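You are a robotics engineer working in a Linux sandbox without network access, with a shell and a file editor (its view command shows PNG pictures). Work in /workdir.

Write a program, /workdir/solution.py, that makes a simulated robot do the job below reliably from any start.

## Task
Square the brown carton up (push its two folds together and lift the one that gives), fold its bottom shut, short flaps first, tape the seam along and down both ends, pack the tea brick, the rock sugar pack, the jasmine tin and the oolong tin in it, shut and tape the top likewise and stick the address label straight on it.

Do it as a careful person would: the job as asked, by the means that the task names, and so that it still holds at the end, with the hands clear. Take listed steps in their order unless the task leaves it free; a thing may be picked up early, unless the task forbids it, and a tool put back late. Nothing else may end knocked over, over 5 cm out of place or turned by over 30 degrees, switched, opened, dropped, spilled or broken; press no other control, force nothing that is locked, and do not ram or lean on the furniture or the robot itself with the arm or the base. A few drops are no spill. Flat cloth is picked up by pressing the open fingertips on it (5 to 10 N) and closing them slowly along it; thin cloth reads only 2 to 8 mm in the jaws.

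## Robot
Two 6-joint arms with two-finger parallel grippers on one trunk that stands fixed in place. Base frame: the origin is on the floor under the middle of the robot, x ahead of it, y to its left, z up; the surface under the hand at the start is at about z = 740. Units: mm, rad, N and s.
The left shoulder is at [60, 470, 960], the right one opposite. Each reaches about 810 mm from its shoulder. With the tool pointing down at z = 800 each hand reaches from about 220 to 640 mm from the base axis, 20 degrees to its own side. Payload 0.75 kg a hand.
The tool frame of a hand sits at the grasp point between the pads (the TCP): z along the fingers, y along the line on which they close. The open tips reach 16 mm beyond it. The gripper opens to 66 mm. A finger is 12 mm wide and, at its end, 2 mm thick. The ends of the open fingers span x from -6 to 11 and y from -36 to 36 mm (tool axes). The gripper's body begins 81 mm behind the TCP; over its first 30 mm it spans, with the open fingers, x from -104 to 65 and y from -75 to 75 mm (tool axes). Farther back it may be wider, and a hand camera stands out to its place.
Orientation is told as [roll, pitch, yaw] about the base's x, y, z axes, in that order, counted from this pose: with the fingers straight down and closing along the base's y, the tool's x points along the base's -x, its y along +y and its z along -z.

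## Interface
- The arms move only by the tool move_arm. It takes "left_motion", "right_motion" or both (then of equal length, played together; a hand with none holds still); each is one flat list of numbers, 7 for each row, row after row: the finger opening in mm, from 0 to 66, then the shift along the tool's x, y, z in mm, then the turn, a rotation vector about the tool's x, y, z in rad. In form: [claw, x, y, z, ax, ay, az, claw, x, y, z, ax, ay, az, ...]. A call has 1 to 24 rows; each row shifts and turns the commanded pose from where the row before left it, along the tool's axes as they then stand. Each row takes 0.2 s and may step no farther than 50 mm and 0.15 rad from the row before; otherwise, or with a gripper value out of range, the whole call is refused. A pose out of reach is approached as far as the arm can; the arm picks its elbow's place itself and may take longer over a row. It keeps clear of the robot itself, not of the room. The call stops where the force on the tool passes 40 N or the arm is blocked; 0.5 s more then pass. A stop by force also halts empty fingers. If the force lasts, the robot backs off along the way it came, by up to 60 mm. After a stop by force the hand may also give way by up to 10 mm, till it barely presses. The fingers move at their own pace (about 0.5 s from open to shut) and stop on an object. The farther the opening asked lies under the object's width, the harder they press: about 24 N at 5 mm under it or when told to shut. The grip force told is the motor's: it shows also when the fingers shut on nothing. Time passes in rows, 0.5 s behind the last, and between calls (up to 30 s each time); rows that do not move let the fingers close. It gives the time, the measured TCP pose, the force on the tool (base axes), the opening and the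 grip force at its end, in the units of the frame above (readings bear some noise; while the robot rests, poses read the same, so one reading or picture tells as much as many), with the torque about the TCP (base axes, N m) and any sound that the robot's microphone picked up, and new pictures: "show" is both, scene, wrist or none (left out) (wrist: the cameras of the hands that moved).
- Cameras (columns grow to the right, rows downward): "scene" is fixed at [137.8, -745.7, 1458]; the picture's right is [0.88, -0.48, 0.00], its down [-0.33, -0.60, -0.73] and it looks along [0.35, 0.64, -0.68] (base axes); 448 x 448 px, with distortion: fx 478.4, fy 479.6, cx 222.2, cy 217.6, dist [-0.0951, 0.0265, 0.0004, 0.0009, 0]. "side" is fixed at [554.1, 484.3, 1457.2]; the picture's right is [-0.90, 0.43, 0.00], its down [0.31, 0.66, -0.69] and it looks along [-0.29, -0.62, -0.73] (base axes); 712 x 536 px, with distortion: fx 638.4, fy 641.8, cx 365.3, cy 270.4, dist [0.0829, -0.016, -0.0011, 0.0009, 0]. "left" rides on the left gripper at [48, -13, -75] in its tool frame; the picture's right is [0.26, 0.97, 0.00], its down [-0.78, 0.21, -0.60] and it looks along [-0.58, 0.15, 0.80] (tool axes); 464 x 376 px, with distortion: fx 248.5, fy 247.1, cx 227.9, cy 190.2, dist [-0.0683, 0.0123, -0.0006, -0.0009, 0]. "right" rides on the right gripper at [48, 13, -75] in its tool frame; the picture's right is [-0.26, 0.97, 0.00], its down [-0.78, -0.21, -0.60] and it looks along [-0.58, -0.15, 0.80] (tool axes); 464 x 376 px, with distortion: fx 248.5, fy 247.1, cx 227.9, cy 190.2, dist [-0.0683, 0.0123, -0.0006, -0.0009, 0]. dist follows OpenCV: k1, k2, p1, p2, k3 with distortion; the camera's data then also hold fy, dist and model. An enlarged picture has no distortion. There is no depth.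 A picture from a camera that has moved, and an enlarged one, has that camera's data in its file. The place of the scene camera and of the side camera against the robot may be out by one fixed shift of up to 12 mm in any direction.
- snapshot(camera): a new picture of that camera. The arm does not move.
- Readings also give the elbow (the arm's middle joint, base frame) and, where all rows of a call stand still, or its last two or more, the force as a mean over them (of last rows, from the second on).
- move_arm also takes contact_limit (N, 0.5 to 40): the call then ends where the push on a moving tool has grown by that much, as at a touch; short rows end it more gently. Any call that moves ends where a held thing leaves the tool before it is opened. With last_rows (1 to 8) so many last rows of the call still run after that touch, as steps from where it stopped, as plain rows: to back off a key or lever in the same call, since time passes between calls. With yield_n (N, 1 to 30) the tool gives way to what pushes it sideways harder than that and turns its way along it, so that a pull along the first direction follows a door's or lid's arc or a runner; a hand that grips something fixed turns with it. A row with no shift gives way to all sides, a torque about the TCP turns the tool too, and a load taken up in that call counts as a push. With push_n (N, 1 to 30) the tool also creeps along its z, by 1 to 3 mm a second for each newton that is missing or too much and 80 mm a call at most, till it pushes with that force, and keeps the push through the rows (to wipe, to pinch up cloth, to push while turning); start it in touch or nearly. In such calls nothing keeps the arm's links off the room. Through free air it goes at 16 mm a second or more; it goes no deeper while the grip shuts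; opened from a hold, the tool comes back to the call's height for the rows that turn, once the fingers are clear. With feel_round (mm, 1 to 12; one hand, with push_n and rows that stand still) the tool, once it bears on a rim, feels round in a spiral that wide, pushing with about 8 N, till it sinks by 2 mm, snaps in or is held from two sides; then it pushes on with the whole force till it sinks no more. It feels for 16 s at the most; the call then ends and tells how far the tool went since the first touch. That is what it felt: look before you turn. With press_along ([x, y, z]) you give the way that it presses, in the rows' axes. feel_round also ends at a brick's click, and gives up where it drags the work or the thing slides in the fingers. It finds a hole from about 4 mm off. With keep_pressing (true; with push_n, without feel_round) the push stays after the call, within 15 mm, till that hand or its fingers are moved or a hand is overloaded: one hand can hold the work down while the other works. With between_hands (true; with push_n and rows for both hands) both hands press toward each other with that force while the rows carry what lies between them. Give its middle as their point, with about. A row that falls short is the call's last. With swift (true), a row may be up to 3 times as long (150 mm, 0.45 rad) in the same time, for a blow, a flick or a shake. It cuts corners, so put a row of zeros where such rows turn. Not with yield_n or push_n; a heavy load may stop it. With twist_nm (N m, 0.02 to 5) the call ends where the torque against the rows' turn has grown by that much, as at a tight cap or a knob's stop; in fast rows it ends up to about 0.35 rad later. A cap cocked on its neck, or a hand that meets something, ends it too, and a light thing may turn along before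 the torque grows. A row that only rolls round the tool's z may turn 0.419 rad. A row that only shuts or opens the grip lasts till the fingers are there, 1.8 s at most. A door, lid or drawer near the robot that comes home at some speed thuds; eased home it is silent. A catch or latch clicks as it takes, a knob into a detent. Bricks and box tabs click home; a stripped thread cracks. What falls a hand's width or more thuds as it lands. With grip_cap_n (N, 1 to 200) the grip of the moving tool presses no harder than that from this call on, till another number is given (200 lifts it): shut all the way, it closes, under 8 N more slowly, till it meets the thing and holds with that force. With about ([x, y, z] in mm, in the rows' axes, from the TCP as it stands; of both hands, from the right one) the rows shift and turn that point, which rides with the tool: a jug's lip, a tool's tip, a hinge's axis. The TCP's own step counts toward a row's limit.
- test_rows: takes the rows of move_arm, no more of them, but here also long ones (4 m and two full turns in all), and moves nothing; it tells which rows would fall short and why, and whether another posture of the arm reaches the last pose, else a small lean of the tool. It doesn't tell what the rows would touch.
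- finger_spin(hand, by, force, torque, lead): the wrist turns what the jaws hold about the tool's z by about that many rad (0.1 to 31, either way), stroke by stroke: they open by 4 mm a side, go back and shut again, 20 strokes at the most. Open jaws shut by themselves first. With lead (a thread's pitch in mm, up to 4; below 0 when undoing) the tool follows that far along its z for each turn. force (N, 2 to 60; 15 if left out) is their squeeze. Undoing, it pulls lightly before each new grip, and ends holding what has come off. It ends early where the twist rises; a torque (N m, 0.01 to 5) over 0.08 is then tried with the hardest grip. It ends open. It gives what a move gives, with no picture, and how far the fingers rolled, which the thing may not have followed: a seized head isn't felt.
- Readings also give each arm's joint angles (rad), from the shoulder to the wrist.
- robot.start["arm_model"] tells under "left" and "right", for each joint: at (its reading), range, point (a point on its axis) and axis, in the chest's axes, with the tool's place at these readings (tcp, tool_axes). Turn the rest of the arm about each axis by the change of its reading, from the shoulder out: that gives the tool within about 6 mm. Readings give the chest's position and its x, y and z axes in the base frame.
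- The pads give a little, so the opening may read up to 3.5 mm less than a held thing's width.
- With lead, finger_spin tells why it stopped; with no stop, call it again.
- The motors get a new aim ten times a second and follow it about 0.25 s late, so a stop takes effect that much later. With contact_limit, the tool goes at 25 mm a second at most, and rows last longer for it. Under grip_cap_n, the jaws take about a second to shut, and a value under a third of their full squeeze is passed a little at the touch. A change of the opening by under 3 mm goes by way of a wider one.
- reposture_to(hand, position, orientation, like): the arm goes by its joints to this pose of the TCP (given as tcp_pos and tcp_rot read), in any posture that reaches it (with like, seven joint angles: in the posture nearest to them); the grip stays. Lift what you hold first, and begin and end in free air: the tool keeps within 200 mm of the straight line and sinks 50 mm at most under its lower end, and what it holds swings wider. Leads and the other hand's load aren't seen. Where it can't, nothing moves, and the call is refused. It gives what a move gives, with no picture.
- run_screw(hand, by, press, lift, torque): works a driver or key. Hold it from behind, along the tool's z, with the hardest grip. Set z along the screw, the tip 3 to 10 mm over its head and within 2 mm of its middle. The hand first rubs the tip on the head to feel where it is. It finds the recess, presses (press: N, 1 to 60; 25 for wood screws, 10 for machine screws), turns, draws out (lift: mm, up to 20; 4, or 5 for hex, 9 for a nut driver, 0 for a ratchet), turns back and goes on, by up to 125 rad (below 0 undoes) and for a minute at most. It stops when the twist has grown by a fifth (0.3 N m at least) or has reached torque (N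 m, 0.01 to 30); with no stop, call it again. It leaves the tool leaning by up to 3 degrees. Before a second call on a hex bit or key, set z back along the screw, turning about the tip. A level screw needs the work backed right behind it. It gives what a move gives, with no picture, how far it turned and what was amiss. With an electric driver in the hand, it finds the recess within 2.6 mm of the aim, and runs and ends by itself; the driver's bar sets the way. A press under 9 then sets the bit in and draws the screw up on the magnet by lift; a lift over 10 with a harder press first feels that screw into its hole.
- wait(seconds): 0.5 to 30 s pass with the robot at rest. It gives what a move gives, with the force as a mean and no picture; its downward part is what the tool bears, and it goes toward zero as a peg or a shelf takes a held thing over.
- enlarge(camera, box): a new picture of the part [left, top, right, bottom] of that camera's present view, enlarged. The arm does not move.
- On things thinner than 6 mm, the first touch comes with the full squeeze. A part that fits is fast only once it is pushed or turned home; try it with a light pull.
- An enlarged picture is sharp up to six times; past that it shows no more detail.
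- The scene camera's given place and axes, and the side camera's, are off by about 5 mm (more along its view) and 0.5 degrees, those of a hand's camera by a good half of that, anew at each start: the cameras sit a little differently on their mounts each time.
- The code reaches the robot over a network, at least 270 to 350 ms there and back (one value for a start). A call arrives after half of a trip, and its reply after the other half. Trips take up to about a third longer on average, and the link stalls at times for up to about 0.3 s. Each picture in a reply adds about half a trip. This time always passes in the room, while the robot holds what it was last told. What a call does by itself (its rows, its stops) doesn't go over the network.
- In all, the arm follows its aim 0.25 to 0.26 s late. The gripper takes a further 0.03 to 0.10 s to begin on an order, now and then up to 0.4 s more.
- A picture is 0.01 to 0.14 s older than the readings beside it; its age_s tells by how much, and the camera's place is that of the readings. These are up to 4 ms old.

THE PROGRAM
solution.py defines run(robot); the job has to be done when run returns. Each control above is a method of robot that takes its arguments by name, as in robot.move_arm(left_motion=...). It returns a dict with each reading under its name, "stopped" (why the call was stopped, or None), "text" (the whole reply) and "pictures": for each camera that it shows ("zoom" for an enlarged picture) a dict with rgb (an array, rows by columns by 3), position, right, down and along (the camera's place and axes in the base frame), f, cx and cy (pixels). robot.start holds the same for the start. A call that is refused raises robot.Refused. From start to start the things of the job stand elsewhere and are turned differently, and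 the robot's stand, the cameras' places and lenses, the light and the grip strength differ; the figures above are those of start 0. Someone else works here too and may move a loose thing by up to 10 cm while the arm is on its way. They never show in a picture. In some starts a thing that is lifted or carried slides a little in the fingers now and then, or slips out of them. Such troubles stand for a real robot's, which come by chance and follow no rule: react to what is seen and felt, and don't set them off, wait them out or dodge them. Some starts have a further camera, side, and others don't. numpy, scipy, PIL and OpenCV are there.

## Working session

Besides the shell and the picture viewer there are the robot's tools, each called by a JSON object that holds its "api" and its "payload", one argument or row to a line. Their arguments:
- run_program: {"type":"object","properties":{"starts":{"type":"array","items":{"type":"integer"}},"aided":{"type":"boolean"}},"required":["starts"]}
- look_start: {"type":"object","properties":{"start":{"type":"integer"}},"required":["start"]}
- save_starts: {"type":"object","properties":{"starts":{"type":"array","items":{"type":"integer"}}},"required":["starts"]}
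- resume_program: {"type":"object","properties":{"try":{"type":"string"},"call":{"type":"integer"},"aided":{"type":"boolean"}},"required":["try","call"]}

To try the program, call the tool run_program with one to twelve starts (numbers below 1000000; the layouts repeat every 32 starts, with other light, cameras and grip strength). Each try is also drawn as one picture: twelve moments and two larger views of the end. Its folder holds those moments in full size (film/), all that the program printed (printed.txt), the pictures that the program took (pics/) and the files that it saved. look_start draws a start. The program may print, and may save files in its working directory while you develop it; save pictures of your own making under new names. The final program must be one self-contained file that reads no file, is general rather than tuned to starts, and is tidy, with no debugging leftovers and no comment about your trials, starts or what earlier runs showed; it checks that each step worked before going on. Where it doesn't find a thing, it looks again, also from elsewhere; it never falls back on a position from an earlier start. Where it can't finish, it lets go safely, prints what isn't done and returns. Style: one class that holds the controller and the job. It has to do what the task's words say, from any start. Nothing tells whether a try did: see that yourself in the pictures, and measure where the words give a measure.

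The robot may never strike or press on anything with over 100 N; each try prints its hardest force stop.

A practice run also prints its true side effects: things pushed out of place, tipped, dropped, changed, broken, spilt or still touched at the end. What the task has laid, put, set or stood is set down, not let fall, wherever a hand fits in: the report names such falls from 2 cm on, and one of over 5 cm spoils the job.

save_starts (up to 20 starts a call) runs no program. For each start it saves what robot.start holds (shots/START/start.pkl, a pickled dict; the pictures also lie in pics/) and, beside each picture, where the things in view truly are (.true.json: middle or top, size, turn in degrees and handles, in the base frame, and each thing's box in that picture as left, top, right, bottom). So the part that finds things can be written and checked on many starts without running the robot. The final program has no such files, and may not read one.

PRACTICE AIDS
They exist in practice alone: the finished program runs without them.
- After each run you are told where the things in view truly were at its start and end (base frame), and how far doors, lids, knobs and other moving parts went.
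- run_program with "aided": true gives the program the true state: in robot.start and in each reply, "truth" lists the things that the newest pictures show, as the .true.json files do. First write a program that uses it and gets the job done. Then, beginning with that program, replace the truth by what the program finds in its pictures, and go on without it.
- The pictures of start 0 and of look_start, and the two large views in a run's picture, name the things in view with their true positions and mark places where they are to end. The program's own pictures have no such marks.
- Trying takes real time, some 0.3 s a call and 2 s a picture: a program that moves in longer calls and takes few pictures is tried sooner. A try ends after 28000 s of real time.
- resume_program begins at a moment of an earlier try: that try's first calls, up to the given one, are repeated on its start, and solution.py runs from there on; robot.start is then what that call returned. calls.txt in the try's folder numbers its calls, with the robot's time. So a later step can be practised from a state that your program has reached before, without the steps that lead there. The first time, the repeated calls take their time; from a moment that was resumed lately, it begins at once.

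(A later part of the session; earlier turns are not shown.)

```bash
cd /workdir; cat src/c_control.py
```

```text
# ------------------------------------------------------------------------------------------- the controller and the job

class Packer:
    """Drives both arms through the job. All poses are in the frame that the calibration sets up."""

    def __init__(self, robot):
        self.robot, self.reading = robot, robot.start
        self.arms = {hand: SimpleNamespace(offset=np.zeros(6), shift=np.zeros(3), gap=WIDE, load=EMPTY)
                     for hand in HANDS}
        for hand, arm in self.arms.items():
            self.take_over(hand)
            arm.command = inverse(hand, self.told_pose(hand)[0] + Z * START_SAG, DOWN)[0]
        self.cameras = {name: SimpleNamespace(mount=np.zeros(6), tints=[], first=make_view(picture))
                        for name, picture in robot.start['pictures'].items()}
        self.fixed = [name for name in self.cameras if name not in HANDS]
        self.places, self.obstacles, self.sounds = {}, {}, []
        self.carton = SimpleNamespace(lying=True, sealed=False, shear=0.0, flaps=[0] * 4)
        self.random = np.random.default_rng(0)

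    # ---------------------------------------------------------------------------------------------------- readings

    def told_joints(self, hand):
        return np.delete(self.reading[hand + '_joint angles'], 2)

    def told_pose(self, hand):
        axes = Rotation.from_euler('xyz', self.reading[hand + '_tcp_rot']).as_matrix() @ DOWN
        return np.array(self.reading[hand + '_tcp_pos'], float), axes

    def joints(self, hand):
        return self.told_joints(hand) + self.arms[hand].offset

    def pose_at(self, hand, joints):
        position, axes = forward(hand, joints)[:2]
        return position + self.arms[hand].shift, axes

    def pose(self, hand):
        """Where the tool is."""
        return self.pose_at(hand, self.joints(hand))

    def aim(self, hand):
        """Where the tool is meant to be."""
        return self.pose_at(hand, self.arms[hand].goal)

    def tip(self, hand):
        position, axes = self.pose(hand)
        return position + axes @ self.arms[hand].load.tip

    def opening(self, hand):
        return self.reading[hand + '_finger_gap']

    def solve(self, hand, position, axes, flipped=None):
        flipped = self.arms[hand].goal[4] < 0 if flipped is None else flipped
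        return inverse(hand, position - self.arms[hand].shift, axes, flipped)

    # ------------------------------------------------------------------------------------------------------ moving

    def take_over(self, hand):
        """Goes on from where the arm stands."""
        arm = self.arms[hand]
        arm.command = arm.ordered = self.told_joints(hand)
        arm.goal, arm.trim, arm.sense, arm.force = self.joints(hand), np.zeros(6), np.zeros(6), np.zeros(3)

    def order(self, hand, joints, force):
        """The joint command under which the soft arm stands at those joints while its tip exerts that force."""
        arm = self.arms[hand]
        position, axes = forward(hand, joints + np.vstack([np.zeros(6), np.eye(6) * 1e-4]))[:2]
        work = (position + axes @ arm.load.tip) @ force + (position + axes @ arm.load.middle)[:, 2] * arm.load.weight
        return joints - arm.offset + arm.trim + (work[1:] - work[0]) * 10 / STIFFNESS

    def allow_for_lag(self, hand, joints):
        """The command that brings the joints to those angles against their friction and the arm's weight."""
        arm, load = self.arms[hand], gravity_load(hand, joints)
        arm.sense, arm.ordered = np.clip(arm.sense + (joints - arm.ordered) / 0.003, -1, 1), joints
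        return joints + arm.sense * (FRICTION[0] + FRICTION[1] * np.abs(load)) + SAG * load

    def play(self, tracks, **options):
        """Sends lists of joint commands, one for each hand, split into rows that the robot takes."""
        rows = {hand: [] for hand in tracks}
        for commands in zip(*tracks.values()):
            lines = {hand: (self.arms[hand].command, self.allow_for_lag(hand, q)) for hand, q in zip(tracks, commands)}
            count = max(rows_needed(hand, *line) for hand, line in lines.items())
            for hand, line in lines.items():
                positions, axes = forward(hand, np.linspace(*line, count + 1))[:2]
                rows[hand] += [[self.arms[hand].gap, *((positions[k + 1] - positions[k]) @ axes[k]),
                                *rotation_vector(axes[k].T @ axes[k + 1])] for k in range(count)]
                self.arms[hand].command = line[1]
        total, show = max(map(len, rows.values())), options.pop('show', 'none')
        for first in range(0, total, 24):
            motions = {hand + '_motion': np.ravel(own[first:first + 24]).tolist() for hand, own in rows.items()}
            self.reading = self.robot.move_arm(**motions, **options, show=show if first + 24 >= total else 'none')
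            lines = self.reading['text'].split('\n')
            self.sounds += [line for line in lines if 'heard' in line]
            stop = self.reading['stopped'] or next((line for line in lines if 'short' in line), None)
            if stop:
                for hand in tracks:
                    self.take_over(hand)
                raise Trouble(f'the arm stopped: {stop}')

    def move(self, ways, step=40, **options):
        """Takes each hand on straight lines through its poses, with rows of that many mm.

        A pose may carry a third item, the force to exert there; without it the force stays as it is.
        """
        state = {hand: (self.arms[hand].goal, self.arms[hand].force) for hand in ways}
        tracks = {hand: [] for hand in ways}
        for targets in zip(*ways.values()):
            legs, count = {}, 1
            for hand, (position, axes, *force) in zip(ways, targets):
                here = self.pose_at(hand, state[hand][0])
                push = force[0] - state[hand][1] if force else np.zeros(3)
                legs[hand] = here, position - here[0], rotation_vector(here[1].T @ axes), push
                length = max(np.linalg.norm(v) * scale for v, scale in zip(legs[hand][1:], (1, 150, 2.5)))
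                count = max(count, int(np.ceil(length / step)))
            t = np.arange(1, count + 1)[:, None] / count
            for hand, (here, shift, twist, push) in legs.items():
                joints, slack = self.solve(hand, here[0] + t * shift, here[1] @ rotation(t * twist))
                if slack.min() < 0 or to_limits(joints - self.arms[hand].offset).min() < 0:
                    raise Trouble(f'a pose is out of the {hand} arm\'s reach')
                forces = state[hand][1] + t * push
                tracks[hand] += [self.order(hand, q, force) for q, force in zip(joints, forces)]
                state[hand] = joints[-1], forces[-1]
        for hand in ways:
            self.arms[hand].goal, self.arms[hand].force = state[hand]
        self.play(tracks, **options)

    def go(self, hand, *poses, **options):
        self.move({hand: poses}, **options)

    def shift(self, hand, by, **options):
        self.go(hand, shifted(self.aim(hand), by), **options)

    def grip(self, hand, gap, **options):
        self.arms[hand].gap = gap
        self.play({hand: [self.arms[hand].ordered]}, **options)
        return self.opening(hand)

    def settle(self, *hands, within=2.0):
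        """Trims the commands of hands until they stand where they are meant to."""
        for _ in range(4):
            tracks = {}
            for hand in hands:
                arm, (position, axes), aim = self.arms[hand], self.pose(hand), self.aim(hand)
                error = np.linalg.norm(position - aim[0] + (axes - aim[1]) @ arm.load.tip)
                if error > 22:
                    raise Trouble(f'the {hand} hand is held up')
                if error > within:
                    arm.trim = np.clip(arm.trim + arm.goal - self.joints(hand), -0.06, 0.06)
                    tracks[hand] = [self.order(hand, arm.goal, arm.force)]
            if not tracks:
                return
            self.play(tracks)

    # ---------------------------------------------------------------------------------------------------- planning

    def spheres(self, hand, joints, gap=None):
        arm = self.arms[hand]
        points = np.vstack([hand_points(arm.gap if gap is None else gap), arm.load.points])
        centres, radii = arm_spheres(hand, joints, points)
        return centres + arm.shift, radii

    def clearance(self, hand, joints, gap=None, ignore=()):
        """For each set of joint angles, the arm's least distance from the room, the robot and the things."""
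        centres, radii = self.spheres(hand, joints, gap)
        boxes = ROBOT_BODY + [box for name, own in self.obstacles.items() if name not in ignore for box in own]
        distances = [distance_to(box, centres) for box in boxes]
        if 'table' not in ignore:
            distances.append(centres[..., 2] - TABLE)
        if OTHER[hand] not in ignore:
            others, sizes = self.spheres(OTHER[hand], self.arms[OTHER[hand]].goal)
            distances.append((cdist(centres.reshape(-1, 3), others) - sizes - 15).min(1).reshape(centres.shape[:-1]))
        return (np.min(distances, 0) - radii).min(-1)

    def room(self, hand, poses, flipped=None, **options):
        """For each pose, the least of its clearance and of what is left of the arm's reach and joint travel."""
        joints, slack = self.solve(hand, *(np.array([pose[k] for pose in poses]) for k in (0, 1)), flipped)
        off_base = np.linalg.norm((forward(hand, joints)[3] - SHOULDER[hand])[:, :2], axis=1) - 170
        travel = joint_room(joints - self.arms[hand].offset)
        return np.min([self.clearance(hand, joints, **options), slack * 2 - 10, travel * 200, off_base], 0)

    def choose(self, hand, make, *choices, enough=20, least=0, **options):
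        """The poses that make gives for the choices with enough room, or else the most; earlier choices are preferred."""
        ranks = list(product(*(range(len(values)) for values in choices)))
        plans = [make(*(values[k] for values, k in zip(choices, rank))) for rank in ranks]
        room = self.room(hand, [pose for plan in plans for pose in plan], **options).reshape(len(plans), -1).min(1)
        best = (np.minimum(room, enough) - np.sum(ranks, 1) * 0.7).argmax()
        self.left_room = room[best], [values[k] for values, k in zip(choices, ranks[best])], plans[best]  # DEV
        if room[best] < least:
            raise Trouble(f'the {hand} hand has no room')
        return plans[best]

    def route(self, hand, goal, margin):
        """Joint waypoints from the arm's goal to a new one that keep the margin, as far as the two ends allow."""
        ends = np.array([self.arms[hand].goal, goal])
        at_ends = self.clearance(hand, ends)

        def clear(joints):
            away = np.linalg.norm((joints[:, None] - ends) * JOINT_LEVER, axis=2)
            return self.clearance(hand, joints) >= np.minimum((at_ends - 3 + away * 0.12).min(1), margin)

        def passable(a, b):
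            return clear(np.linspace(a, b, int(np.linalg.norm((b - a) * JOINT_LEVER) / 18) + 3)).all()

        if passable(*ends):
            return [goal]
        nodes = list(ends)
        for position, axes in (self.pose_at(hand, q) for q in ends):
            home = unit((SHOULDER[hand] - position) * [1, 1, 0])
            steps = grid((0, 0, 0), (180, 140, 200), (4, 3, 3))[1:] @ [Z, -axes[:, 2], home]
            nodes += list(self.solve(hand, position + steps, axes)[0])
        mixed = ends[0] + self.random.random((400, 6)) * (ends[1] - ends[0])
        nodes = np.vstack([nodes, mixed + self.random.normal((0, -0.3, 0, 0, 0, 0), 0.35, (400, 6))])
        usable = (joint_room(nodes) > 0.05) & (nodes[:, 4] * goal[4] > 0) & clear(nodes)
        nodes = np.vstack([ends, nodes[2:][usable[2:]]])
        costs, checked = cdist(nodes * JOINT_LEVER, nodes * JOINT_LEVER) + 60, set()
        for _ in range(600):
            before = dijkstra(costs ** 1.3, indices=1, return_predecessors=True)[1]
            if before[0] < 0:
                break
            path = [0]
            while path[-1] != 1:
                path.append(before[path[-1]])
            for edge in zip(path, path[1:]):
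                if edge not in checked and not passable(*nodes[list(edge)]):
                    costs[edge] = costs[edge[::-1]] = np.inf
                    break
                checked.add(edge)
            else:
                return list(nodes[path[1:]])
        raise Trouble(f'there is no free way for the {hand} arm')

    def travel(self, hand, goal, gap=None, margin=40, **options):
        """Takes a hand through free air to a pose, or to a set of joint angles."""
        arm = self.arms[hand]
        if isinstance(goal, tuple):
            goal, slack = self.solve(hand, *goal)
            if slack < 0 or joint_room(goal - arm.offset) < -0.03:
                raise Trouble(f'a pose is out of the {hand} arm\'s reach')
        arm.gap = arm.gap if gap is None else gap
        way = self.route(hand, goal, margin)
        arm.goal, arm.trim, arm.force = goal, np.zeros(6), np.zeros(3)
        self.play({hand: [self.order(hand, q, arm.force) for q in way + [goal]]}, **options)

    # ----------------------------------------------------------------------------------------------------- looking

    def camera_pose(self, view, offset, shift, mount):
        """Where a picture was taken from, given the errors of the arm's readings and of the camera's mount."""
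        told = true = self.cameras[view.camera].first.told
        if view.camera in HANDS:
            position, axes = forward(view.camera, view.joints + offset)[:2]
            told, true = ((p + a @ HAND_CAMERA[view.camera][0], a) for p, a in (view.tool, (position + shift, axes)))
        position, axes = nudged(true, mount)
        change = axes @ told[1].T
        return position + change @ (view.told[0] - told[0]), change @ view.told[1]

    def locate(self, view):
        arm = self.arms.get(view.camera, SimpleNamespace(offset=0, shift=0))
        view.pose = self.camera_pose(view, arm.offset, arm.shift, self.cameras[view.camera].mount)

    def view(self, name, picture):
        view, camera = make_view(picture), self.cameras[name]
        view.camera = name
        if name in HANDS:
            view.joints, view.tool = self.told_joints(name), self.told_pose(name)
        self.locate(view)
        tint = table_tint(view) if len(camera.tints) < 9 else None
        camera.tints += [] if tint is None else [tint]
        view.masks = colour_masks(view.rgb, np.median(camera.tints or [PLAIN_TINT], 0))
        return view

    def snap(self, *names):
        return [self.view(name, self.robot.snapshot(camera=name)['pictures'][name]) for name in names]

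    def viewpoints(self, hand, target, distances, tilts, margin=50):
        """Joint angles at which a hand's camera has the target in view ahead of the fingers."""
        ray = frame(HAND_CAMERA[hand][1], X)
        poses = []
        for tilt in tilts:
            for azimuth in range(0, 360, 30):
                along = heading(azimuth) * sin(tilt) - Z * cos(tilt)
                for roll in range(0, 360, 30):
                    axes = frame(along, heading(azimuth + 180)) @ turn(Z, roll) @ ray.T
                    poses += [(target - along * d - axes @ HAND_CAMERA[hand][0], axes) for d in distances]
        joints, slack = self.solve(hand, *map(np.array, zip(*poses)))
        joints = joints[(slack > 35) & (joint_room(joints) > 0.25)]
        return joints[self.clearance(hand, joints) > margin] if len(joints) else joints

    def look_from(self, hand, goal):
        self.travel(hand, goal, WIDE, show='wrist')
        return self.view(hand, self.reading['pictures'][hand])

    def look_at(self, hand, target, distances=(260, 340, 420), tilts=(15, 30, 45)):
        """A picture of the target from the nearest good viewpoint."""
        joints = self.viewpoints(hand, target, distances, tilts)
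        if not len(joints):
            raise Trouble(f'the {hand} camera cannot be brought to bear')
        return self.look_from(hand, joints[np.linalg.norm((joints - self.arms[hand].goal) * JOINT_LEVER, axis=1).argmin()])

    def park(self, *hands):
        for hand in hands or HANDS:
            self.travel(hand, PARKED[hand], WIDE)

    # ------------------------------------------------------------------------------------------------- calibration

    def adjust(self, views, place, reaches):
        """Fits the errors of both arms and of all cameras, and the flat carton's place, to the carton's outline."""
        names = list(self.cameras)
        spread = np.concatenate([(50, 50, 10)] + [ARM_SPREAD if name in HANDS else FIXED_SPREAD for name in names])
        values = np.zeros(len(spread))

        def errors_of(name, scaled):
            first = 3 + 15 * names.index(name)
            return np.split((scaled * spread)[first:first + 15], [6, 9])

        def carton(scaled):
            return [placed(part, place + (scaled * spread)[:3]) for part in flat_shape()]

        def errors(scaled):
            corners = np.vstack(carton(scaled))
            return np.concatenate([misses(edges, corners, self.camera_pose(edges.view, *errors_of(edges.view.camera,
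                                   scaled))) * edges.scale * 0.5 for edges in matches] + [scaled])

        for reach in reaches:
            matches = [match(view, carton(values), reach) for view in views]
            result = least_squares(errors, values, loss='soft_l1', max_nfev=12)
            values = result.x
            for name in names:
                offset, shift, self.cameras[name].mount = errors_of(name, values)
                if name in HANDS:
                    self.arms[name].goal = self.arms[name].goal + offset - self.arms[name].offset
                    self.arms[name].offset, self.arms[name].shift = offset, shift
            for view in views:
                self.locate(view)
        corners = np.vstack(carton(values))
        agreeing = [(np.abs(misses(edges, corners)) < 2.5).sum() / max(1, len(edges.edges)) for edges in matches]
        return place + (values * spread)[:3], np.array(agreeing)

    def calibrate(self):
        """Looks at the flat carton from many postures to learn how far the arms and cameras are from their readings."""
        self.obstacles = {'unseen': [block((0, 0, 0), (150, -900, 0), (900, 900, 110)),
                                     block((0, 0, 0), (540, -900, 0), (900, 900, 450))]}
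        self.park()
        views = self.snap(*self.cameras)
        place = find_flat([view for view in views if view.camera in self.fixed])
        for hand in HANDS:
            candidates = self.viewpoints(hand, placed(np.zeros(3), place), (300, 380, 460), (10, 25, 40, 52), 40)
            for joints in spread_out(candidates, 9):
                views.append(self.look_from(hand, joints))
            self.park(hand)
        for view in views:
            if view.camera in HANDS:
                sight(view, [placed(part, place) for part in flat_shape()])
        place, agreeing = self.adjust(views, place, (8, 4, 2.5))
        if np.sort(agreeing)[2] < 0.7:
            raise Trouble('the pictures of the carton do not agree')
        self.note_flat(place)
        return views

    # ------------------------------------------------------------------------------------------------- the things

    def note(self, name, place):
        self.places[name] = np.array(place, float)
        self.obstacles[name] = [block(place, *corners) for corners in MODELS[name].boxes]

    def spots(self, name, low, high, pitch=16):
        """Places between two corners of the table where a thing may stand, clear of the other things."""
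        points = grid((*low, TABLE + 10), (*high, TABLE + 10), (*((np.array(high) - low) // pitch + 1).astype(int), 1))
        for box in (box for other, own in self.obstacles.items() if other not in (name, 'unseen') for box in own):
            points = points[distance_to(box, points) > 8]
        return np.vstack([np.c_[points[:, :2], np.full(len(points), yaw)] for yaw in MODELS[name].yaws])

    def note_flat(self, place):
        self.places['carton'] = place
        self.obstacles['carton'] = [block(place, (-190, -131, 0), (190, 131, 14))]

    def carton_parts(self, shear, flaps):
        """The squared carton's panels about its place. Its x points left, its y toward the robot."""
        parts = tube_shape(flaps, [90 * self.carton.sealed] * 4, shear)
        parts = [part @ turn(X, -90 * self.carton.lying).T for part in parts]
        return [part - Z * np.vstack(parts)[:, 2].min() for part in parts]

    def note_carton(self, place, **state):
        vars(self.carton).update(state)
        corners = np.vstack(self.carton_parts(self.carton.shear, self.carton.flaps))
        self.places['carton'] = np.array([*place[:2], wrap(place[2])])
        self.obstacles['carton'] = [block(place, corners.min(0), corners.max(0))]

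    def fit_carton(self, views, loose=6):
        """Fits the carton, with flaps that many degrees uncertain: place, shear and flap angles, and the agreement."""
        def shape(values):
            return [placed(part, values) for part in self.carton_parts(values[3], values[4:])]

        known = self.places['carton']
        points = np.vstack([part[::2] * 0.8 + part.mean(0) * 0.2 for part in self.carton_parts(self.carton.shear, self.carton.flaps)])
        sought = search(views, 'card', points, places_near(known, 120, 30, (17, 17, 7)))[0]
        fits = [fit(views, shape, np.r_[place, self.carton.shear, self.carton.flaps], (20, 20, 8, 5) + (loose,) * 4,
                    outside=('table', 'white', 'dark')) for place in (known, sought)]
        return max(fits, key=lambda result: result[1])

    def see_carton(self, hands=HANDS, loose=6):
        """Finds the squared carton anew with the fixed cameras and those hands' cameras."""
        if hands:
            self.park(*hands)
        views = self.snap(*hands, *self.fixed)
        values, agreeing = self.fit_carton(views, loose)
        self.seen = views, values, agreeing
        if agreeing < 0.3:
            raise Trouble('the carton does not look as it should')
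        self.note_carton(values[:3], shear=values[3], flaps=values[4:])

    def on_carton(self, point, axes, force=(0, 0, 0), tip=None):
        """A pose with its force, all given in the carton's axes."""
        place, shear = self.places['carton'], self.carton.shear
        point = np.array([point[0] + point[1] * sin(shear), point[1] * cos(shear), point[2]])
        return *by_tip(placed(point, place), turn(Z, place[2]) @ axes, tip), turn(Z, place[2]) @ force

    def seek(self, name, views=()):
        """Finds a thing on the table, in the pictures at hand or else in new ones from one place after another."""
        low, high = REGIONS.get(name, REGIONS['goods'])
        views, stands = list(views), grid((*low, TABLE), (*high, TABLE), (5, 7, 1))[[17, 12, 22, 15, 19, 8, 26]]
        for stand in stands:
            place = find(views, name, self.spots(name, low, high)) if views else None
            if place is not None:
                return self.note(name, place)
            hand = 'left' if stand[1] > -100 else 'right'
            self.park(OTHER[hand])
            views = views[-4:] + [self.look_at(hand, stand, (340, 420, 500))]
        raise Trouble(f'the {name} is not to be seen')

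    def see(self, name, hand):
        """Looks at a thing from close by, and finds it again if it has been moved."""
        middle = placed(MODELS[name].points.mean(0), self.places[name])
        self.seek(name, [self.look_at(hand, middle), *self.snap(*self.fixed)])
        return self.places[name]

    def survey(self):
        """Calibrates, and finds the things on the table and the table's front edge."""
        views = self.calibrate()
        views.append(self.look_at('left', np.array([420, 130, TABLE]), (380, 440), (0, 15)))
        views.append(self.look_at('right', np.array([420, -540, TABLE]), (380, 440), (0, 15)))
        for name in MODELS:
            self.seek(name, views)
        del self.obstacles['unseen']
        points = grid((150, -650, TABLE), (330, 350, TABLE), (37, 40, 1)).reshape(37, 40, 3)
        shown = sum(sample(view.masks['table'], project(view, points)) for view in views).sum(1)
        self.edge = points[np.argmax(shown > shown.max() / 2), 0, 0]

    def free_around(self, points, ignore=('carton',)):
        """For each set of points, its least distance from the things on the table."""
        boxes = [box for name, own in self.obstacles.items() if name not in ignore for box in own]
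        return np.min([distance_to(box, points).min(-1) for box in boxes], 0)
```

```bash
cd /workdir; cat src/d_square.py src/e_shut.py src/z_dev.py; cat build.sh; cat tmp/run.py
```

```text
    # --------------------------------------------------------------------------------------------------- squaring

    def see_flat(self):
        self.park()
        self.note_flat(find_flat(self.snap(*HANDS, 'scene'), self.places['carton']))
        return self.places['carton']

    def fold_poses(self, place):
        """Poses with the shut fingertips at the folds: two of the left hand at the one that stays, with its tips
        turned thin and turned broad, and one of the right hand at the one that gives."""
        stays, gives = placed(X * -190, place), placed(X * 190, place)
        return (by_tip(stays + Z, lean(place[2], 28, -90)), by_tip(stays + Z * 3, lean(place[2], 29, 180)),
                by_tip(gives + Z * 4, lean(place[2] + 180, 22, 180), TIP_EDGE))

    def flat_goal(self, place):
        """Where the flat carton leaves room for both hands and for its own opening."""
        rim = np.vstack([ring(190, 130, 8), grid((-145, -130, 8), (145, 130, 8), (4, 2, 1))])
        walls = [grid((-190 - up, -130, up), (0, 130, 0), (1, 9, 1)) for up in np.linspace(0, 115, 5)]
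        poses = self.fold_poses((0, 0, 0))
        hands = [position - Z * TABLE + hand_points(0) @ axes.T + X * away
                 for (position, axes), away in zip(poses, (-10, -10, 15))]
        goals = np.vstack([place, grid((340, -330, -102), (440, -180, -72), (6, 16, 6))])
        room = self.free_around(swept(np.vstack([rim, *walls, *hands]), goals))
        change = goals - place
        change[:, 2] = wrap(change[:, 2])
        way = np.min([self.free_around(swept(rim, place + change * t)) for t in (0.2, 0.4, 0.6, 0.8)], 0)
        support = swept(grid((-200, -50, 0), (200, 50, 0)), goals)[..., 0].min(1) - self.edge
        wrists = swept([backed(poses[0], HAND_LENGTH)[0] - Z * TABLE], goals)[:, 0] - self.arms['left'].shift
        reach = UPPER_ARM + FOREARM - np.linalg.norm(wrists - SHOULDER['left'], axis=1)
        scores = np.minimum.reduce([room, way + 10, support + 5, reach - 12, np.full(len(goals), 16)])
        scores -= np.linalg.norm((goals - FLAT_PLACE) * (0.1, 0.06, 0.35), axis=1)
        scores[0] += 5
        return goals[scores.argmax()]

    def dragging_ways(self, stops):
        """Poses in which the shut fingertips of each hand follow a spot of the flat carton through those places."""
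        def way(hand, spots):
            def plan(points, swing, tilt):
                return [by_tip(point, lean(bearing(points[2] - SHOULDER[hand]) + swing, tilt)) for point in points]

            return self.choose(hand, plan, spots, (0, 20, -20, 40), (25, 35, 45, 52), gap=0,
                               ignore=('table', 'carton', OTHER[hand]))

        tracks = np.swapaxes(swept(np.vstack([ring(150, 85, 9), ring(110, 40, 9)]), stops), 0, 1)
        left = way('left', tracks[np.linalg.norm(tracks - SHOULDER['left'], axis=2).max(1).argsort()[:16]])
        opposite = 1.5 * placed(np.zeros(3), stops[0]) - 0.5 * left[0][0]
        return {'left': left, 'right': way('right', tracks[np.linalg.norm(tracks[:, 0] - opposite, axis=1).argsort()[:3]])}

    def slide_flat(self):
        """Slides the flat carton under two fingertips to where it can be opened."""
        share = 1.0
        for _ in range(5):
            place = self.see_flat()
            change = self.flat_goal(place) - place
            change[2] = wrap(change[2])
            if not change.any():
                return
            stops = place + np.linspace(0, min(share, 45 / (abs(change[2]) + 1)), 5)[:, None] * change
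            try:
                ways, share = self.dragging_ways(stops), 1.0
            except Trouble:
                share /= 2
                continue
            for hand, way in ways.items():
                self.travel(hand, shifted(way[0], Z * 30), 0)
            self.settle(*HANDS, within=4)
            self.move({hand: [(*way[0], Z * -6)] for hand, way in ways.items()}, step=12)
            drag = {hand: unit(way[-1][0] - way[0][0]) * 1.5 - Z * 6 for hand, way in ways.items()}
            self.move({hand: [(*pose, drag[hand]) for pose in way[1:]] for hand, way in ways.items()}, step=12)
            self.move({hand: [(*shifted(way[-1], Z * 70), Z * 0)] for hand, way in ways.items()})
            self.note_flat(stops[-1])
        self.see_flat()

    def touch_down(self, hand, pose, force):
        """Lowers a hand to a pose on a surface, and tells by how much the surface is higher than was thought."""
        self.go(hand, (*shifted(pose, -Z * 3), -Z * force), step=8)
        return self.pose(hand)[0][2] - pose[0][2]

    def open_tube(self, height):
        """Pushes the flat carton's folds together and lifts the one that gives, on past upright as card springs back.

        The fold only gives if the right fingertips, that high above the table, meet it between its two layers.
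        """
        place = self.places['carton']
        toward = -heading(place[2])
        left, broad, right = self.fold_poses(place)
        left, right = shifted(left, toward * 12), shifted(right, -toward * 14)
        self.travel('left', shifted(left, Z * 45), 0)
        self.travel('right', shifted(right, Z * 45), 0)
        self.move({'left': [shifted(left, Z * 14)], 'right': [shifted(right, Z * 14)]}, step=15)
        self.settle(*HANDS, within=2.5)
        if self.touch_down('left', left, 6) > 4:
            raise Trouble('the left fingertips came down on something')
        right = shifted(right, Z * (self.touch_down('right', right, 12) + height))
        self.go('right', (*right, Z * 0), step=8)
        self.settle('right', within=1)
        left, right = shifted(left, -toward * 10 - Z * 3), shifted(right, toward * 14)
        self.move({'left': [(*left, -Z * 6), (*left, -Z * 6 - toward * 12)],
                   'right': [right, (*right, toward * 15)]}, step=5)
        self.rep('push'); self.tr()
        hinge = placed(X * 30 + Z * 3, place) + toward * 4

        def arc(angle, push, down=0.0, radius=160.0):
            point = hinge + radius * (Z * sin(angle) - toward * cos(angle))
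            return *by_tip(point, right[1], TIP_EDGE), toward * push - Z * down

        self.go('right', shifted(right, Z * 22), step=3)
        self.rep('lift'); self.tr()
        self.move({'left': [(*left, -Z * 6 - toward * 3)], 'right': [arc(25, 7)]}, step=5)
        self.go('right', arc(40, 6, 1), step=6)
        self.rep('40'); self.tr()
        if np.dot(self.tip('right') - hinge, -toward) > 140:
            self.move({'left': [(*left, Z * 0), shifted(left, toward * 15), shifted(left, toward * 15 + Z * 70)],
                       'right': [(*right, toward * 3), (*shifted(right, -toward * 15), Z * 0),
                                 shifted(right, Z * 70 - toward * 15)]}, step=10)
            raise Trouble('the fold did not give')
        left = shifted(broad, toward * 8 - Z * 3)
        self.move({'left': [left], 'right': [arc(50, 6, 3)]}, step=16)
        self.go('right', arc(60, 6, 6), arc(72, 6, 11), arc(84, 5, 18), step=8)
        self.rep('84'); self.tr()
        self.move({'left': [(*shifted(left, toward * 8 + Z * 12), Z * 0), shifted(left, toward * 35 + Z * 60),
                            shifted(left, toward * 110 + Z * 150), shifted(left, toward * 170 + Z * 200)],
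                   'right': [arc(87, 4, 19), arc(93, 2, 18), arc(99, 0, 15), arc(105, 0, 12)]}, step=25)
        self.rep('105'); self.tr()
        self.go('right', arc(115, 0, 9), arc(125, 0, 7), arc(134, 0, 7), step=8)
        self.rep('137'); self.tr()
        self.go('right', arc(125, 0, 4), arc(110, 0, 3), arc(98, 0, 2), arc(90, 0, 0, 166), step=6)
        self.go('right', arc(84, 0, 0, 180), arc(78, 0, 0, 215), step=10)
        self.note_carton(np.r_[placed(X * -80, place)[:2], place[2] + 180], lying=True, shear=5, flaps=[0] * 4)

    def work_place(self):
        """Where the carton is best shut, taped and turned over: within reach of both arms and clear of the things."""
        body = np.vstack([ring(120, 90, 20), ring(120, 135, 60), grid((120, -90, 70), (190, 90, 70), (2, 5, 1))])
        goals = grid((370, -250, WORK_PLACE[2]), (430, -150, WORK_PLACE[2]), (7, 11, 1))
        support = swept(ring(113, 83, 0), goals)[..., 0].min(1) - self.edge
        scores = np.minimum.reduce([self.free_around(swept(body, goals)), support + 25, np.full(len(goals), 25)])
        return goals[(scores - np.linalg.norm(goals - WORK_PLACE, axis=1) * 0.2).argmax()]

    def stand_up(self, goal):
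        """Takes the carton by its far long flap, the upper one while it lies, and stands it square at the goal."""
        carton, start = self.carton, self.places['carton']
        far = self.middle_height()
        change = np.r_[goal[:2] - start[:2], wrap(goal[2] - start[2])]

        def plan(along, skew, roll):
            poses = []
            for t, lift in ((0, 0), (0.02, 8), (0.2, 14), (0.4, 12), (0.6, 10), (0.8, 10), (1, 10)):
                tilt, shear = 90 * (1 - t) * carton.lying, carton.shear * (1 - t)
                height = far * cos(tilt) + (HALF_WIDE * cos(shear) + 1.5) * sin(tilt) + lift
                point = turn(X, -tilt) @ (along - HALF_WIDE * sin(shear), -HALF_WIDE * cos(shear), HINGE_LONG + FLAP - 15)
                axes = turn(X, -tilt * 8 / 9) @ turn(Y, skew) @ DOWN @ turn(Z, roll)
                poses.append((placed(point + Z * height, start + change * t), turn(Z, start[2] + change[2] * t) @ axes))
            return [backed(poses[0], 50)] + poses + [shifted(poses[-1], Z * 42)]

        way = self.choose('right', plan, (0, 25, 50), (0, -15, 15, -30, 30), (0, 180), gap=50, ignore=('carton',))
        self.travel('right', way[0], 50)
        self.settle('right')
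        self.go('right', way[1], step=20)
        if not 1 < self.grip('right', 0) < 7:
            self.grip('right', 50)
            self.go('right', way[0])
            raise Trouble('the flap was missed')
        self.go('right', *way[2:-1], step=18)
        self.settle('right', within=3)
        self.go('right', (*shifted(way[-2], -Z * 10), -Z * 2), step=6)
        self.note_carton(goal, lying=False, shear=0.0)
        self.rep('set'); self.tr()
        if not carton.sealed:
            push = [self.on_carton((HALF_LONG + off, 55, far + 25), lean(180, 33)) for off in (62, -12, 40)]
            self.travel('left', push[0][:2], 0)
            self.go('left', push[1], step=8)
            self.rep('square'); self.tr()
            self.go('left', push[2], step=8)
            self.rep('back'); self.tr()
        self.grip('right', 40)
        self.go('right', (*way[-1], Z * 0))

    # ------------------------------------------------------------------------------------------------------ shutting

    def middle_height(self):
        """How far the middle of the standing carton's walls is above the table."""
        return HINGE_LONG + (BOARD / 2 if self.carton.sealed else FLAP)

    def flap_point(self, outward, across, angle, radius, off=5.0):
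        """A point off the outer face of the upper flap on that side, when the flap is folded by that angle."""
        reach, hinge = (HALF_LONG, HINGE_SHORT) if outward[0] else (HALF_WIDE, HINGE_LONG)
        return (outward * (reach - radius * sin(angle) + off * cos(angle)) + across
                + Z * (self.middle_height() + hinge + radius * cos(angle) + off * sin(angle)))

    def fold_short_flaps(self):
        """Folds both short flaps in against each other; then the open right fingers take over and hold both."""
        self.note_carton(self.places['carton'] - (0, 0, self.carton.shear / 2), shear=0.0)
        upright, finger = turn(Z, -10) @ turn(X, -5) @ frame(-Z, -Y), np.array([2.5, WIDE / 2, 16])
        left, right = [], []
        for angle, off, push, down in ((0, 28, 0, 0), (0, 5, 0, 0), (25, 4, 2, 2), (50, 4, 2, 4), (75, 3, 1, 5), (100, 2, 0, 5)):
            left.append(self.on_carton(self.flap_point(X, Y * 3, angle * 1.05, 62 - angle / 10, off + 2),
                                       lean(180, 51), (-push, 0, -down)))
            right.append(self.on_carton(self.flap_point(-X, Y * (6 + angle / 8), angle, 62, off), upright, (push, 0, -down), finger))
        self.travel('left', left[0][:2], 0)
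        self.travel('right', shifted(right[0], Z * 55), WIDE)
        self.go('right', right[0], step=20)
        self.settle(*HANDS, within=2.5)
        for k in range(1, 6):
            self.move({'left': left[k:k + 1], 'right': right[k:k + 1]}, step=9)
            self.rep('pushed'); self.tr()
        self.settle(*HANDS, within=4)
        self.rep('shorts'); self.tr()
        self.go('right', self.on_carton((0, 19, self.middle_height() + HINGE_SHORT - 11), upright, (0, 0, -7)), step=5)
        self.rep('centre'); self.robot.snapshot(camera='side'); self.tr()
        self.go('left', (*shifted(left[-1], Z * 25), Z * 0), backed(shifted(left[-1], Z * 25), 100), step=15)
        self.rep('handed'); self.robot.snapshot(camera='side'); self.tr()

    def fold_long_flaps(self):
        """The left hand pinches the far long flap and turns it over the short ones, which frees the right hand to shut
        the near one. Then the open left fingers shut the far flap and hold both down."""
        def pinch(angle, down):
            point = self.flap_point(-Y, X * 86, angle, 46, 0)
            return self.on_carton(point, turn(X, -angle) @ lean(180, 47), (0, 0, -down), np.zeros(3))

        self.travel('left', backed(pinch(0, 0), 75), 56, margin=15)
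        self.settle('left', within=3)
        self.go('left', pinch(0, 0), step=20)
        self.settle('left', within=3)
        self.grip('left', 0)
        self.rep('pinch'); self.tr()
        self.go('left', pinch(16, 2), pinch(32, 4), pinch(46, 6), step=9)
        self.rep('rolled'); self.robot.snapshot(camera='side'); self.tr()
        self.go('right', (*shifted(self.aim('right'), Z * 30), Z * 0), shifted(self.aim('right'), Z * 130), step=15)
        self.rep('up'); self.tr()
        right = [self.on_carton(self.flap_point(Y, X * 5, angle, radius, off), lean(-90, 55), (0, -push, -down))
                 for angle, radius, off, push, down in ((0, 68, 32, 0, 0), (0, 68, 6, 0, 0), (25, 66, 5, 2, 2.5),
                                                        (50, 62, 5, 2, 4.5), (75, 58, 5, 1, 6), (93, 56, 5, 0, 7))]
        self.travel('right', right[0][:2], 0)
        self.settle('right', within=3)
        self.go('right', *right[1:], step=9)
        self.rep('near'); self.robot.snapshot(camera='side'); self.tr()
        self.go('left', pinch(62, 4), step=9)
        self.robot.wait(seconds=10)
        self.go('left', pinch(40, 0), step=9)
        self.grip('left', 24)
        self.go('left', backed(self.aim('left'), 75), step=15)
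        self.rep('out'); self.robot.snapshot(camera='side'); self.tr()
        outer = np.array([2.5, 26, 16])
        left = [self.on_carton(self.flap_point(-Y, X * 70, angle, radius, off), lean(180, 50), (0, push, -down), outer)
                for angle, radius, off, push, down in ((15, 68, 25, 0, 0), (28, 68, 5, 0, 0), (45, 68, 4, 2.5, 2.5),
                                                       (62, 67, 4, 2.5, 4.5), (78, 62, 3, 1, 6), (91, 56, 2, 0, 11))]
        self.arms['left'].gap = 52
        self.go('left', backed(left[0], 70), left[0])
        self.settle('left', within=3)
        for pose in left[1:]:
            self.move({'left': [pose], 'right': [(*right[-1][:2], right[-1][2] - pose[2] * (0.7, 0.7, 0))]}, step=9)
            self.rep('far'); self.tr()
        self.go('right', (*backed(right[-1], 15), Z * 0), backed(right[-1], 90))
        self.note_carton(self.places['carton'], flaps=[90] * 4)
        self.rep('held'); self.robot.snapshot(camera='side'); self.tr()


# DEV -------------------------------------------------------------------------------------------------------------
import pickle, glob, time, traceback
np.set_printoptions(precision=1, suppress=True, linewidth=200)


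class Proxy:
    def __init__(s, robot):
        s.robot, s.start, s.Refused, s.calls, s.T, s.new = robot, robot.start, robot.Refused, 0, {}, {}
        s.note(robot.start)

    def note(s, r):
        s.new = {t['name']: t for t in r.get('truth', [])} or s.new
        s.T.update(s.new)

    def __getattr__(s, k):
        def f(**a):
            s.calls += 1
            r = getattr(s.robot, k)(**a)
            s.note(r)
            return r
        return f


class Dev(Packer):
    def save(s, tag):
        d = {k: v for k, v in s.__dict__.items() if k not in ('robot', 'reading')}
        pickle.dump((s.robot.calls, d, {k: v for k, v in s.reading.items() if k != 'pictures'}, s.robot.T), open(f'st_{tag}.pkl', 'wb'))
        print(f'[{tag} call {s.robot.calls} t {s.reading["clock"]:.0f} cpu {time.process_time():.0f}]')

    def load(s, path):
        s.robot.calls, d, s.reading, T = pickle.load(open(path, 'rb'))
        for a in d['arms'].values():
            if not hasattr(a.load, 'weight'): a.load = EMPTY
        s.__dict__.update(d); s.robot.T = {**T, **s.robot.T}

    def tr(s, tag=''):
        T = s.robot.T; c = T.get('brown carton'); e = ''
        if c and not s.carton.lying:
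            P = s.places['carton']; d = np.array(c['centre'][:2]) - P[:2]; yaw = P[2] + wrap(c['yaw'] - P[2], 180)
            n = heading(yaw + 90)[:2]; d = d - n * 81.5 * np.sign(d @ n)
            e = 'off(a,y,yaw) %.0f %.0f %.0f z %.0f tilt %.0f' % (d @ heading(P[2])[:2], d @ heading(P[2] + 90)[:2], yaw - P[2], c['centre'][2], c['tilt'])
        print('   ', tag, e or c and (np.array(c['centre']), c['yaw'], c['tilt']), ' '.join(''.join(w[0] for w in k.split()[2:4]).upper() + '=%.0f' % t['now'] for k, t in sorted(T.items()) if 'now' in t and abs(t['now']) > 1.5 and k.split()[2:4] not in (['back', 'wall'], ['right', 'wall'])))

    def cs(s, tag=''):
        T = s.robot.new; g = lambda n: np.array(T['brown carton' + n]['centre']) if 'brown carton' + n in T else None
        e = None
        for p, q, k in ((' left wall', ' right wall', 0), (' front wall', ' back wall', 0)):
            if g(p) is not None and g(q) is not None: e = ((g(p) + g(q)) / 2)[:2] - s.places['carton'][:2]
        print(s.robot.calls, tag, 'seen', s.seen[1], 'agree %.2f' % s.seen[2], 'true-seen', e); s.tr('   ')

    def rep(s, tag='', *hands):
        print(s.robot.calls, tag, *[f"{h[0]} F{np.round(s.reading[h + '_force'])} lag{(s.pose(h)[0] - s.aim(h)[0]).round()} g{s.opening(h):.0f}" for h in hands or HANDS], [l[-12:] for l in s.reading['text'].split('\n') if 'heard' in l] or '')


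def begin(robot, resume=None):
    if resume is None:
        return Dev(Proxy(robot))
    job = Dev.__new__(Dev); job.robot = Proxy(robot)
    job.load(glob.glob(f'/workdir/runs/{resume[0]:03d}_start{resume[1]}/st_{resume[2]}.pkl')[0])
    return job


def guarded(f):
    def run(robot):
        try:
            f(robot)
        except Exception:
            print(traceback.format_exc()[-700:])
    return run

#!/bin/bash
# build.sh [tail.py] : with a tail builds the dev version
cd /workdir
if [ -n "$1" ]; then cat src/[a-x]_*.py src/z_dev.py "$1" > solution.py; else cat src/[a-y]_*.py > solution.py; fi
python3 -c "import ast;ast.parse(open('solution.py').read())"

@guarded
def run(robot):
    j=begin(robot,(79,20,'shut'))
    P=j.see('tape gun','right')
    V=[]
    for k in range(3):
        C=j.viewpoints('right',placed(np.array([90,10,30]),P),(200,),(0,25,50)); V.append(j.look_from('right',spread_out(C,3)[k]))
    def plan(skew):
        pose=(placed(np.array([45,0,25]),P),turn(Z,P[2]+skew)@np.diag([1.,-1,-1])); return [shifted(pose,Z*70),pose]
    way=j.choose('right',plan,(0,3,-3,6,-6,9,-9),enough=6,ignore=('tape gun','table')); print(j.left_room[:2])
    j.travel('right',way[0],WIDE); j.settle('right'); V+=j.snap('right'); j.go('right',way[1],step=12); j.settle('right'); print(j.grip('right',0)); V+=j.snap('right'); print(j.robot.T['red tape gun'], j.pose('right'))
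    j.shift('right',Z*60); V+=j.snap('right'); print(j.robot.T['red tape gun'])
    pickle.dump((P,V,j.arms['right']),open('gun.pkl','wb'))
```

```bash
cd /workdir; cat tmp/dry.py tmp/d1.py tmp/off.py tmp/g1.py tmp/sh.sh; cat tmp/clr.py
```

```text
from off import *
import traceback
LAY2=pickle.load(open('tmp/lay2.pkl','rb'))
class Null:
    def __getattr__(s,k): return lambda *a,**k:None
class Dry(Packer):
    def __init__(s,n):
        s.arms={h:SimpleNamespace(offset=np.zeros(6),shift=np.zeros(3),gap=WIDE,load=EMPTY,goal=PARKED[h],trim=np.zeros(6),force=np.zeros(3),ordered=PARKED[h]) for h in HANDS}
        s.places,s.obstacles,s.sounds={}, {}, []; s.robot=Null(); s.fixed=['scene']
        s.carton=SimpleNamespace(lying=True,sealed=False,shear=0.0,flaps=[0]*4); s.random=np.random.default_rng(0)
        P,s.edge=LAY2[n]; s.note_flat(P['carton'])
        for k in P:
            if k!='carton': s.note(k,P[k])
        s.home=dict(s.places); s.worst={}; s.stage=''; s.held=set(); s.log=[]; s.setup()
    def setup(s): pass
    def told_joints(s,h): return s.arms[h].goal
    def order(s,h,q,f): return q
    def play(s,tracks,**o):
        for h,t in tracks.items():
            a=s.arms[h]; Q=np.vstack([np.linspace(p,q,3)[1:] for p,q in zip([a.ordered]+list(t[:-1]),t)]); a.ordered=t[-1]
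            c,r=s.spheres(h,Q); fn=sys._getframe(); names=[]
            while fn: names.append(fn.f_code.co_name); fn=fn.f_back
            st=[n for n in names if n not in('play','move','go','shift','grip','park','touch_down','grasp','look_at','look_from')]
            st=st[0] if st[0]!='travel' else 'travel/'+st[1]
            for k,b in list(s.obstacles.items())+[('body',ROBOT_BODY)]:
                if k!='carton' and k not in s.held:
                    d=min((distance_to(x,c)-r).min() for x in b); key=(st,h[0],k); s.worst[key]=min(s.worst.get(key,99),d)
            key=(st,h[0],'joint'); s.worst[key]=min(s.worst.get(key,99),(joint_room(Q).min()+.1)*100)
            key=(st,h[0],'reach'); s.worst[key]=min(s.worst.get(key,99),(UPPER_ARM+FOREARM-np.linalg.norm(forward(h,Q)[3]-SHOULDER[h],axis=1)).min())
            key=(st,h[0],'base'); s.worst[key]=min(s.worst.get(key,99),np.linalg.norm((forward(h,Q)[3]-SHOULDER[h])[:,:2],axis=1).min()-175)
        (c,r),(c2,r2)=[s.spheres(h,s.arms[h].goal) for h in HANDS]; key=(st,'','arms'); s.worst[key]=min(s.worst.get(key,99),(cdist(c,c2)-r[:,None]-r2).min())
    def settle(s,*a,**k): pass
    def opening(s,h): return 3
    def touch_down(s,h,pose,f): s.go(h,pose); return 0
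    def see_flat(s): s.park(); return s.places['carton']
    def see_carton(s,hands=HANDS,**k):
        if hands: s.park(*hands)
    def why(s,h,poses,gap=None,flipped=None):
        for p in poses:
            q,sl=s.solve(h,p[0],p[1],flipped); c,r=s.spheres(h,q,gap)
            D={k:min((distance_to(x,c)-r).min() for x in b) for k,b in list(s.obstacles.items())+[('body',ROBOT_BODY)]}; D['table']=(c[:,2]-r).min()-TABLE
            c2,r2=s.spheres(OTHER[h],s.arms[OTHER[h]].goal); D['other']=(cdist(c,c2)-r[:,None]-r2).min()
            print(p[0].round(),q.round(2).tolist(),'slack %.0f jr %.2f base %.0f'%(sl,joint_room(q),np.linalg.norm((forward(h,q)[3]-SHOULDER[h])[:2])),{k:round(v) for k,v in D.items() if v<25})
    def rep(s,*a): pass
    def tr(s,*a): pass
    def show(s,lim=8): return '; '.join('%s %s %s %.0f'%(*k,v) for k,v in s.worst.items() if v<lim)
def each(f,starts=range(32),lim=8,cls=Dry):
    from multiprocessing import Pool
    global _one
    def _one(n):
        j=cls(n); t=time.time(); e=''
        try: e=f(j) or ''
        except Trouble as x: e='!! %s @%s'%(x,[fr.name for fr in traceback.extract_tb(x.__traceback__)][2:5])
        return '%d %s | %s'%(n,e,j.show(lim))
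    _one.__qualname__='_one'
    with Pool(2) as p:
        for r in p.imap(_one,starts): print(r)
from dry import *
def f(j):
    j.slide_flat(); a=j.places['carton']; j.open_tube(7); g=j.work_place(); j.stand_up(g); r=j.left_room[0]; j.see_carton(); j.fold_short_flaps(); j.fold_long_flaps(); return '%s %s %.0f'%(a.round(),g.round(),r)
each(f,lim=6)
import sys,time,pickle,json,glob,os; sys.path.insert(0,'tmp')
os.system('cat src/[a-x]_*.py > tmp/core.py')
from core import *
np.set_printoptions(precision=1,suppress=True,linewidth=200)
def load(n,s,tag):
    c,d,r,T=pickle.load(open(f'runs/{n:03d}_start{s}/st_{tag}.pkl','rb')); j=Packer.__new__(Packer); j.__dict__.update(d); j.reading=r; j.T=T; return j
def draw(v,shapes=(),z=1.0,gain=1.3):
    im=cv2.resize((v.rgb*gain).clip(0,255).astype(np.uint8),None,fx=z,fy=z,interpolation=cv2.INTER_CUBIC)
    for parts in shapes:
        for p in outline(v,parts)[1]: cv2.circle(im,tuple(((p+.5)*z*8-4).astype(int)),6,(0,255,0),-1,shift=3)
    return im
def sheet(ims,cols,out='tmp/o.png'):
    h,w=max(i.shape[0] for i in ims),max(i.shape[1] for i in ims); S=np.zeros((-(-len(ims)//cols)*h,cols*w,3),np.uint8)
    for k,i in enumerate(ims): S[k//cols*h:k//cols*h+i.shape[0],k%cols*w:k%cols*w+i.shape[1]]=i; cv2.putText(S,str(k),(k%cols*w+3,k//cols*h+14),0,.5,(255,255,0))
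    cv2.imwrite(out,S[...,::-1])
from off import *
P,V,arm=pickle.load(open('runs/080_start20/gun.pkl','rb')); j=load(79,20,'shut')
for v in V: v.masks=colour_masks(v.rgb,np.median(j.cameras['right'].tints,0))
def shape(v):
    return [placed(p,v) for p in (drum(130,26,v[3],v[4]-1,v[4]),grid((v[5],-v[7],v[8]),(v[6],v[7],v[9])))]
r,a=fit(V[:4],shape,np.r_[P,35,53,-60,68,10,15,43],(5,5,3,3,3,5,5,2,4,4),(8,4,2,1.5),inside='red',outside=('not red',)); print(r,a)
ims=[draw(v,[shape(r)]) for v in V]+[np.dstack([v.masks['red'],v.masks['orange'],v.masks['table']]).astype(np.uint8)*255 for v in V[3:]]
sheet(ims,3)
#!/bin/bash
# sh.sh rundir cam n cols width : sheet of the last n pictures
cd /workdir; python3 dev/sheet.py tmp/o.png ${4:-3} ${5:-448} $(ls runs/$1*/pics/*$2.png | sort -V | tail -$3)
from off import *
def parts(gap):
    P={}
    for s in (-1,1):
        P['f%+d'%s]=np.vstack([grid((-3-24*t,gap/2,16-62*t),(8+11*t,gap/2+2+24*t,16-62*t),(5,3,1))*[1,s,1] for t in np.linspace(.25,1,12)]+[grid((-27,gap/2,-72),(19,gap/2+26,-46),(5,3,4))*[1,s,1]])
    P['rail']=grid((-20,-75,-98),(20,75,-72),(6,31,4)); P['d405']=grid((-108,-21,-133),(-65,21,-93),(7,7,7))
    P['cam']=grid((20,-24,-92),(62,24,-72),(7,7,4)); P['motor']=grid((-65,-25,-165),(20,25,-100),(12,6,8))
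    return P
def panels(flaps):
    T=tube_shape(flaps,[0]*4); out={}
    for k,n in enumerate(('+a','-a','near','far')):
        for m,i in (('wall',3*k),('flap',3*k+1)):
            c=T[i]; ax=np.array([c[4]-c[0],c[2]-c[0],c[1]-c[0]]); L=np.linalg.norm(ax,axis=1)
            out[n+m]=(c.mean(0),(ax/L[:,None]).T,L/2)
    return out
def report(tag,point,axes,gap,flaps,tip=TIP,lim=14):
    pos=np.array(point,float)-axes@tip; r=[]
    for pn,p in parts(gap).items():
        for bn,b in panels(flaps).items():
            d=distance_to(b,pos+p@axes.T).min()
            if d<lim: r.append('%s/%s %.0f'%(pn,bn,d))
    print(tag,'; '.join(r))
def fp(outward,across,angle,radius,off):
    reach,hinge=(HALF_LONG,HINGE_SHORT) if outward[0] else (HALF_WIDE,HINGE_LONG)
    return outward*(reach-radius*sin(angle)+off*cos(angle))+across+Z*(hinge+radius*cos(angle)+off*sin(angle))
if __name__=='__main__':
    up=turn(Z,-10)@turn(X,-5)@frame(-Z,-Y); fin=np.array([2.5,33,16])
    for a in (0,25,50,75,100):
        report('L old %d'%a,fp(X,Y*24,a*1.1,64-a/11,5),lean(180,50-a/12),0,[a*1.1,a,0,0])
        report('L new %d'%a,fp(X,Y*10,a*1.05,60-a/10,5),lean(180,56),0,[a*1.05,a,0,0])
        report('R %d'%a,fp(-X,Y*27,a,62,4),up,66,[a*1.05,a,0,0],fin)
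    for far in (0,25,48): report('R hold %d'%far,(0,22,HINGE_SHORT-11),up,66,[100,100,0,far])
    for a,n in ((0,0),(25,0),(48,0),(48,45),(48,70),(48,90),(62,90)): report('pinch %d %d'%(a,n),fp(-Y,X*80,a,50,0),turn(X,-a)@lean(180,60),3,[88,88,n,a],np.zeros(3))
    for a in (33,50,75,90): report('final %d'%a,fp(-Y,X*72,a,60,5),lean(180,50),52,[90,90,90,a],np.array([2.5,26,16]))
```

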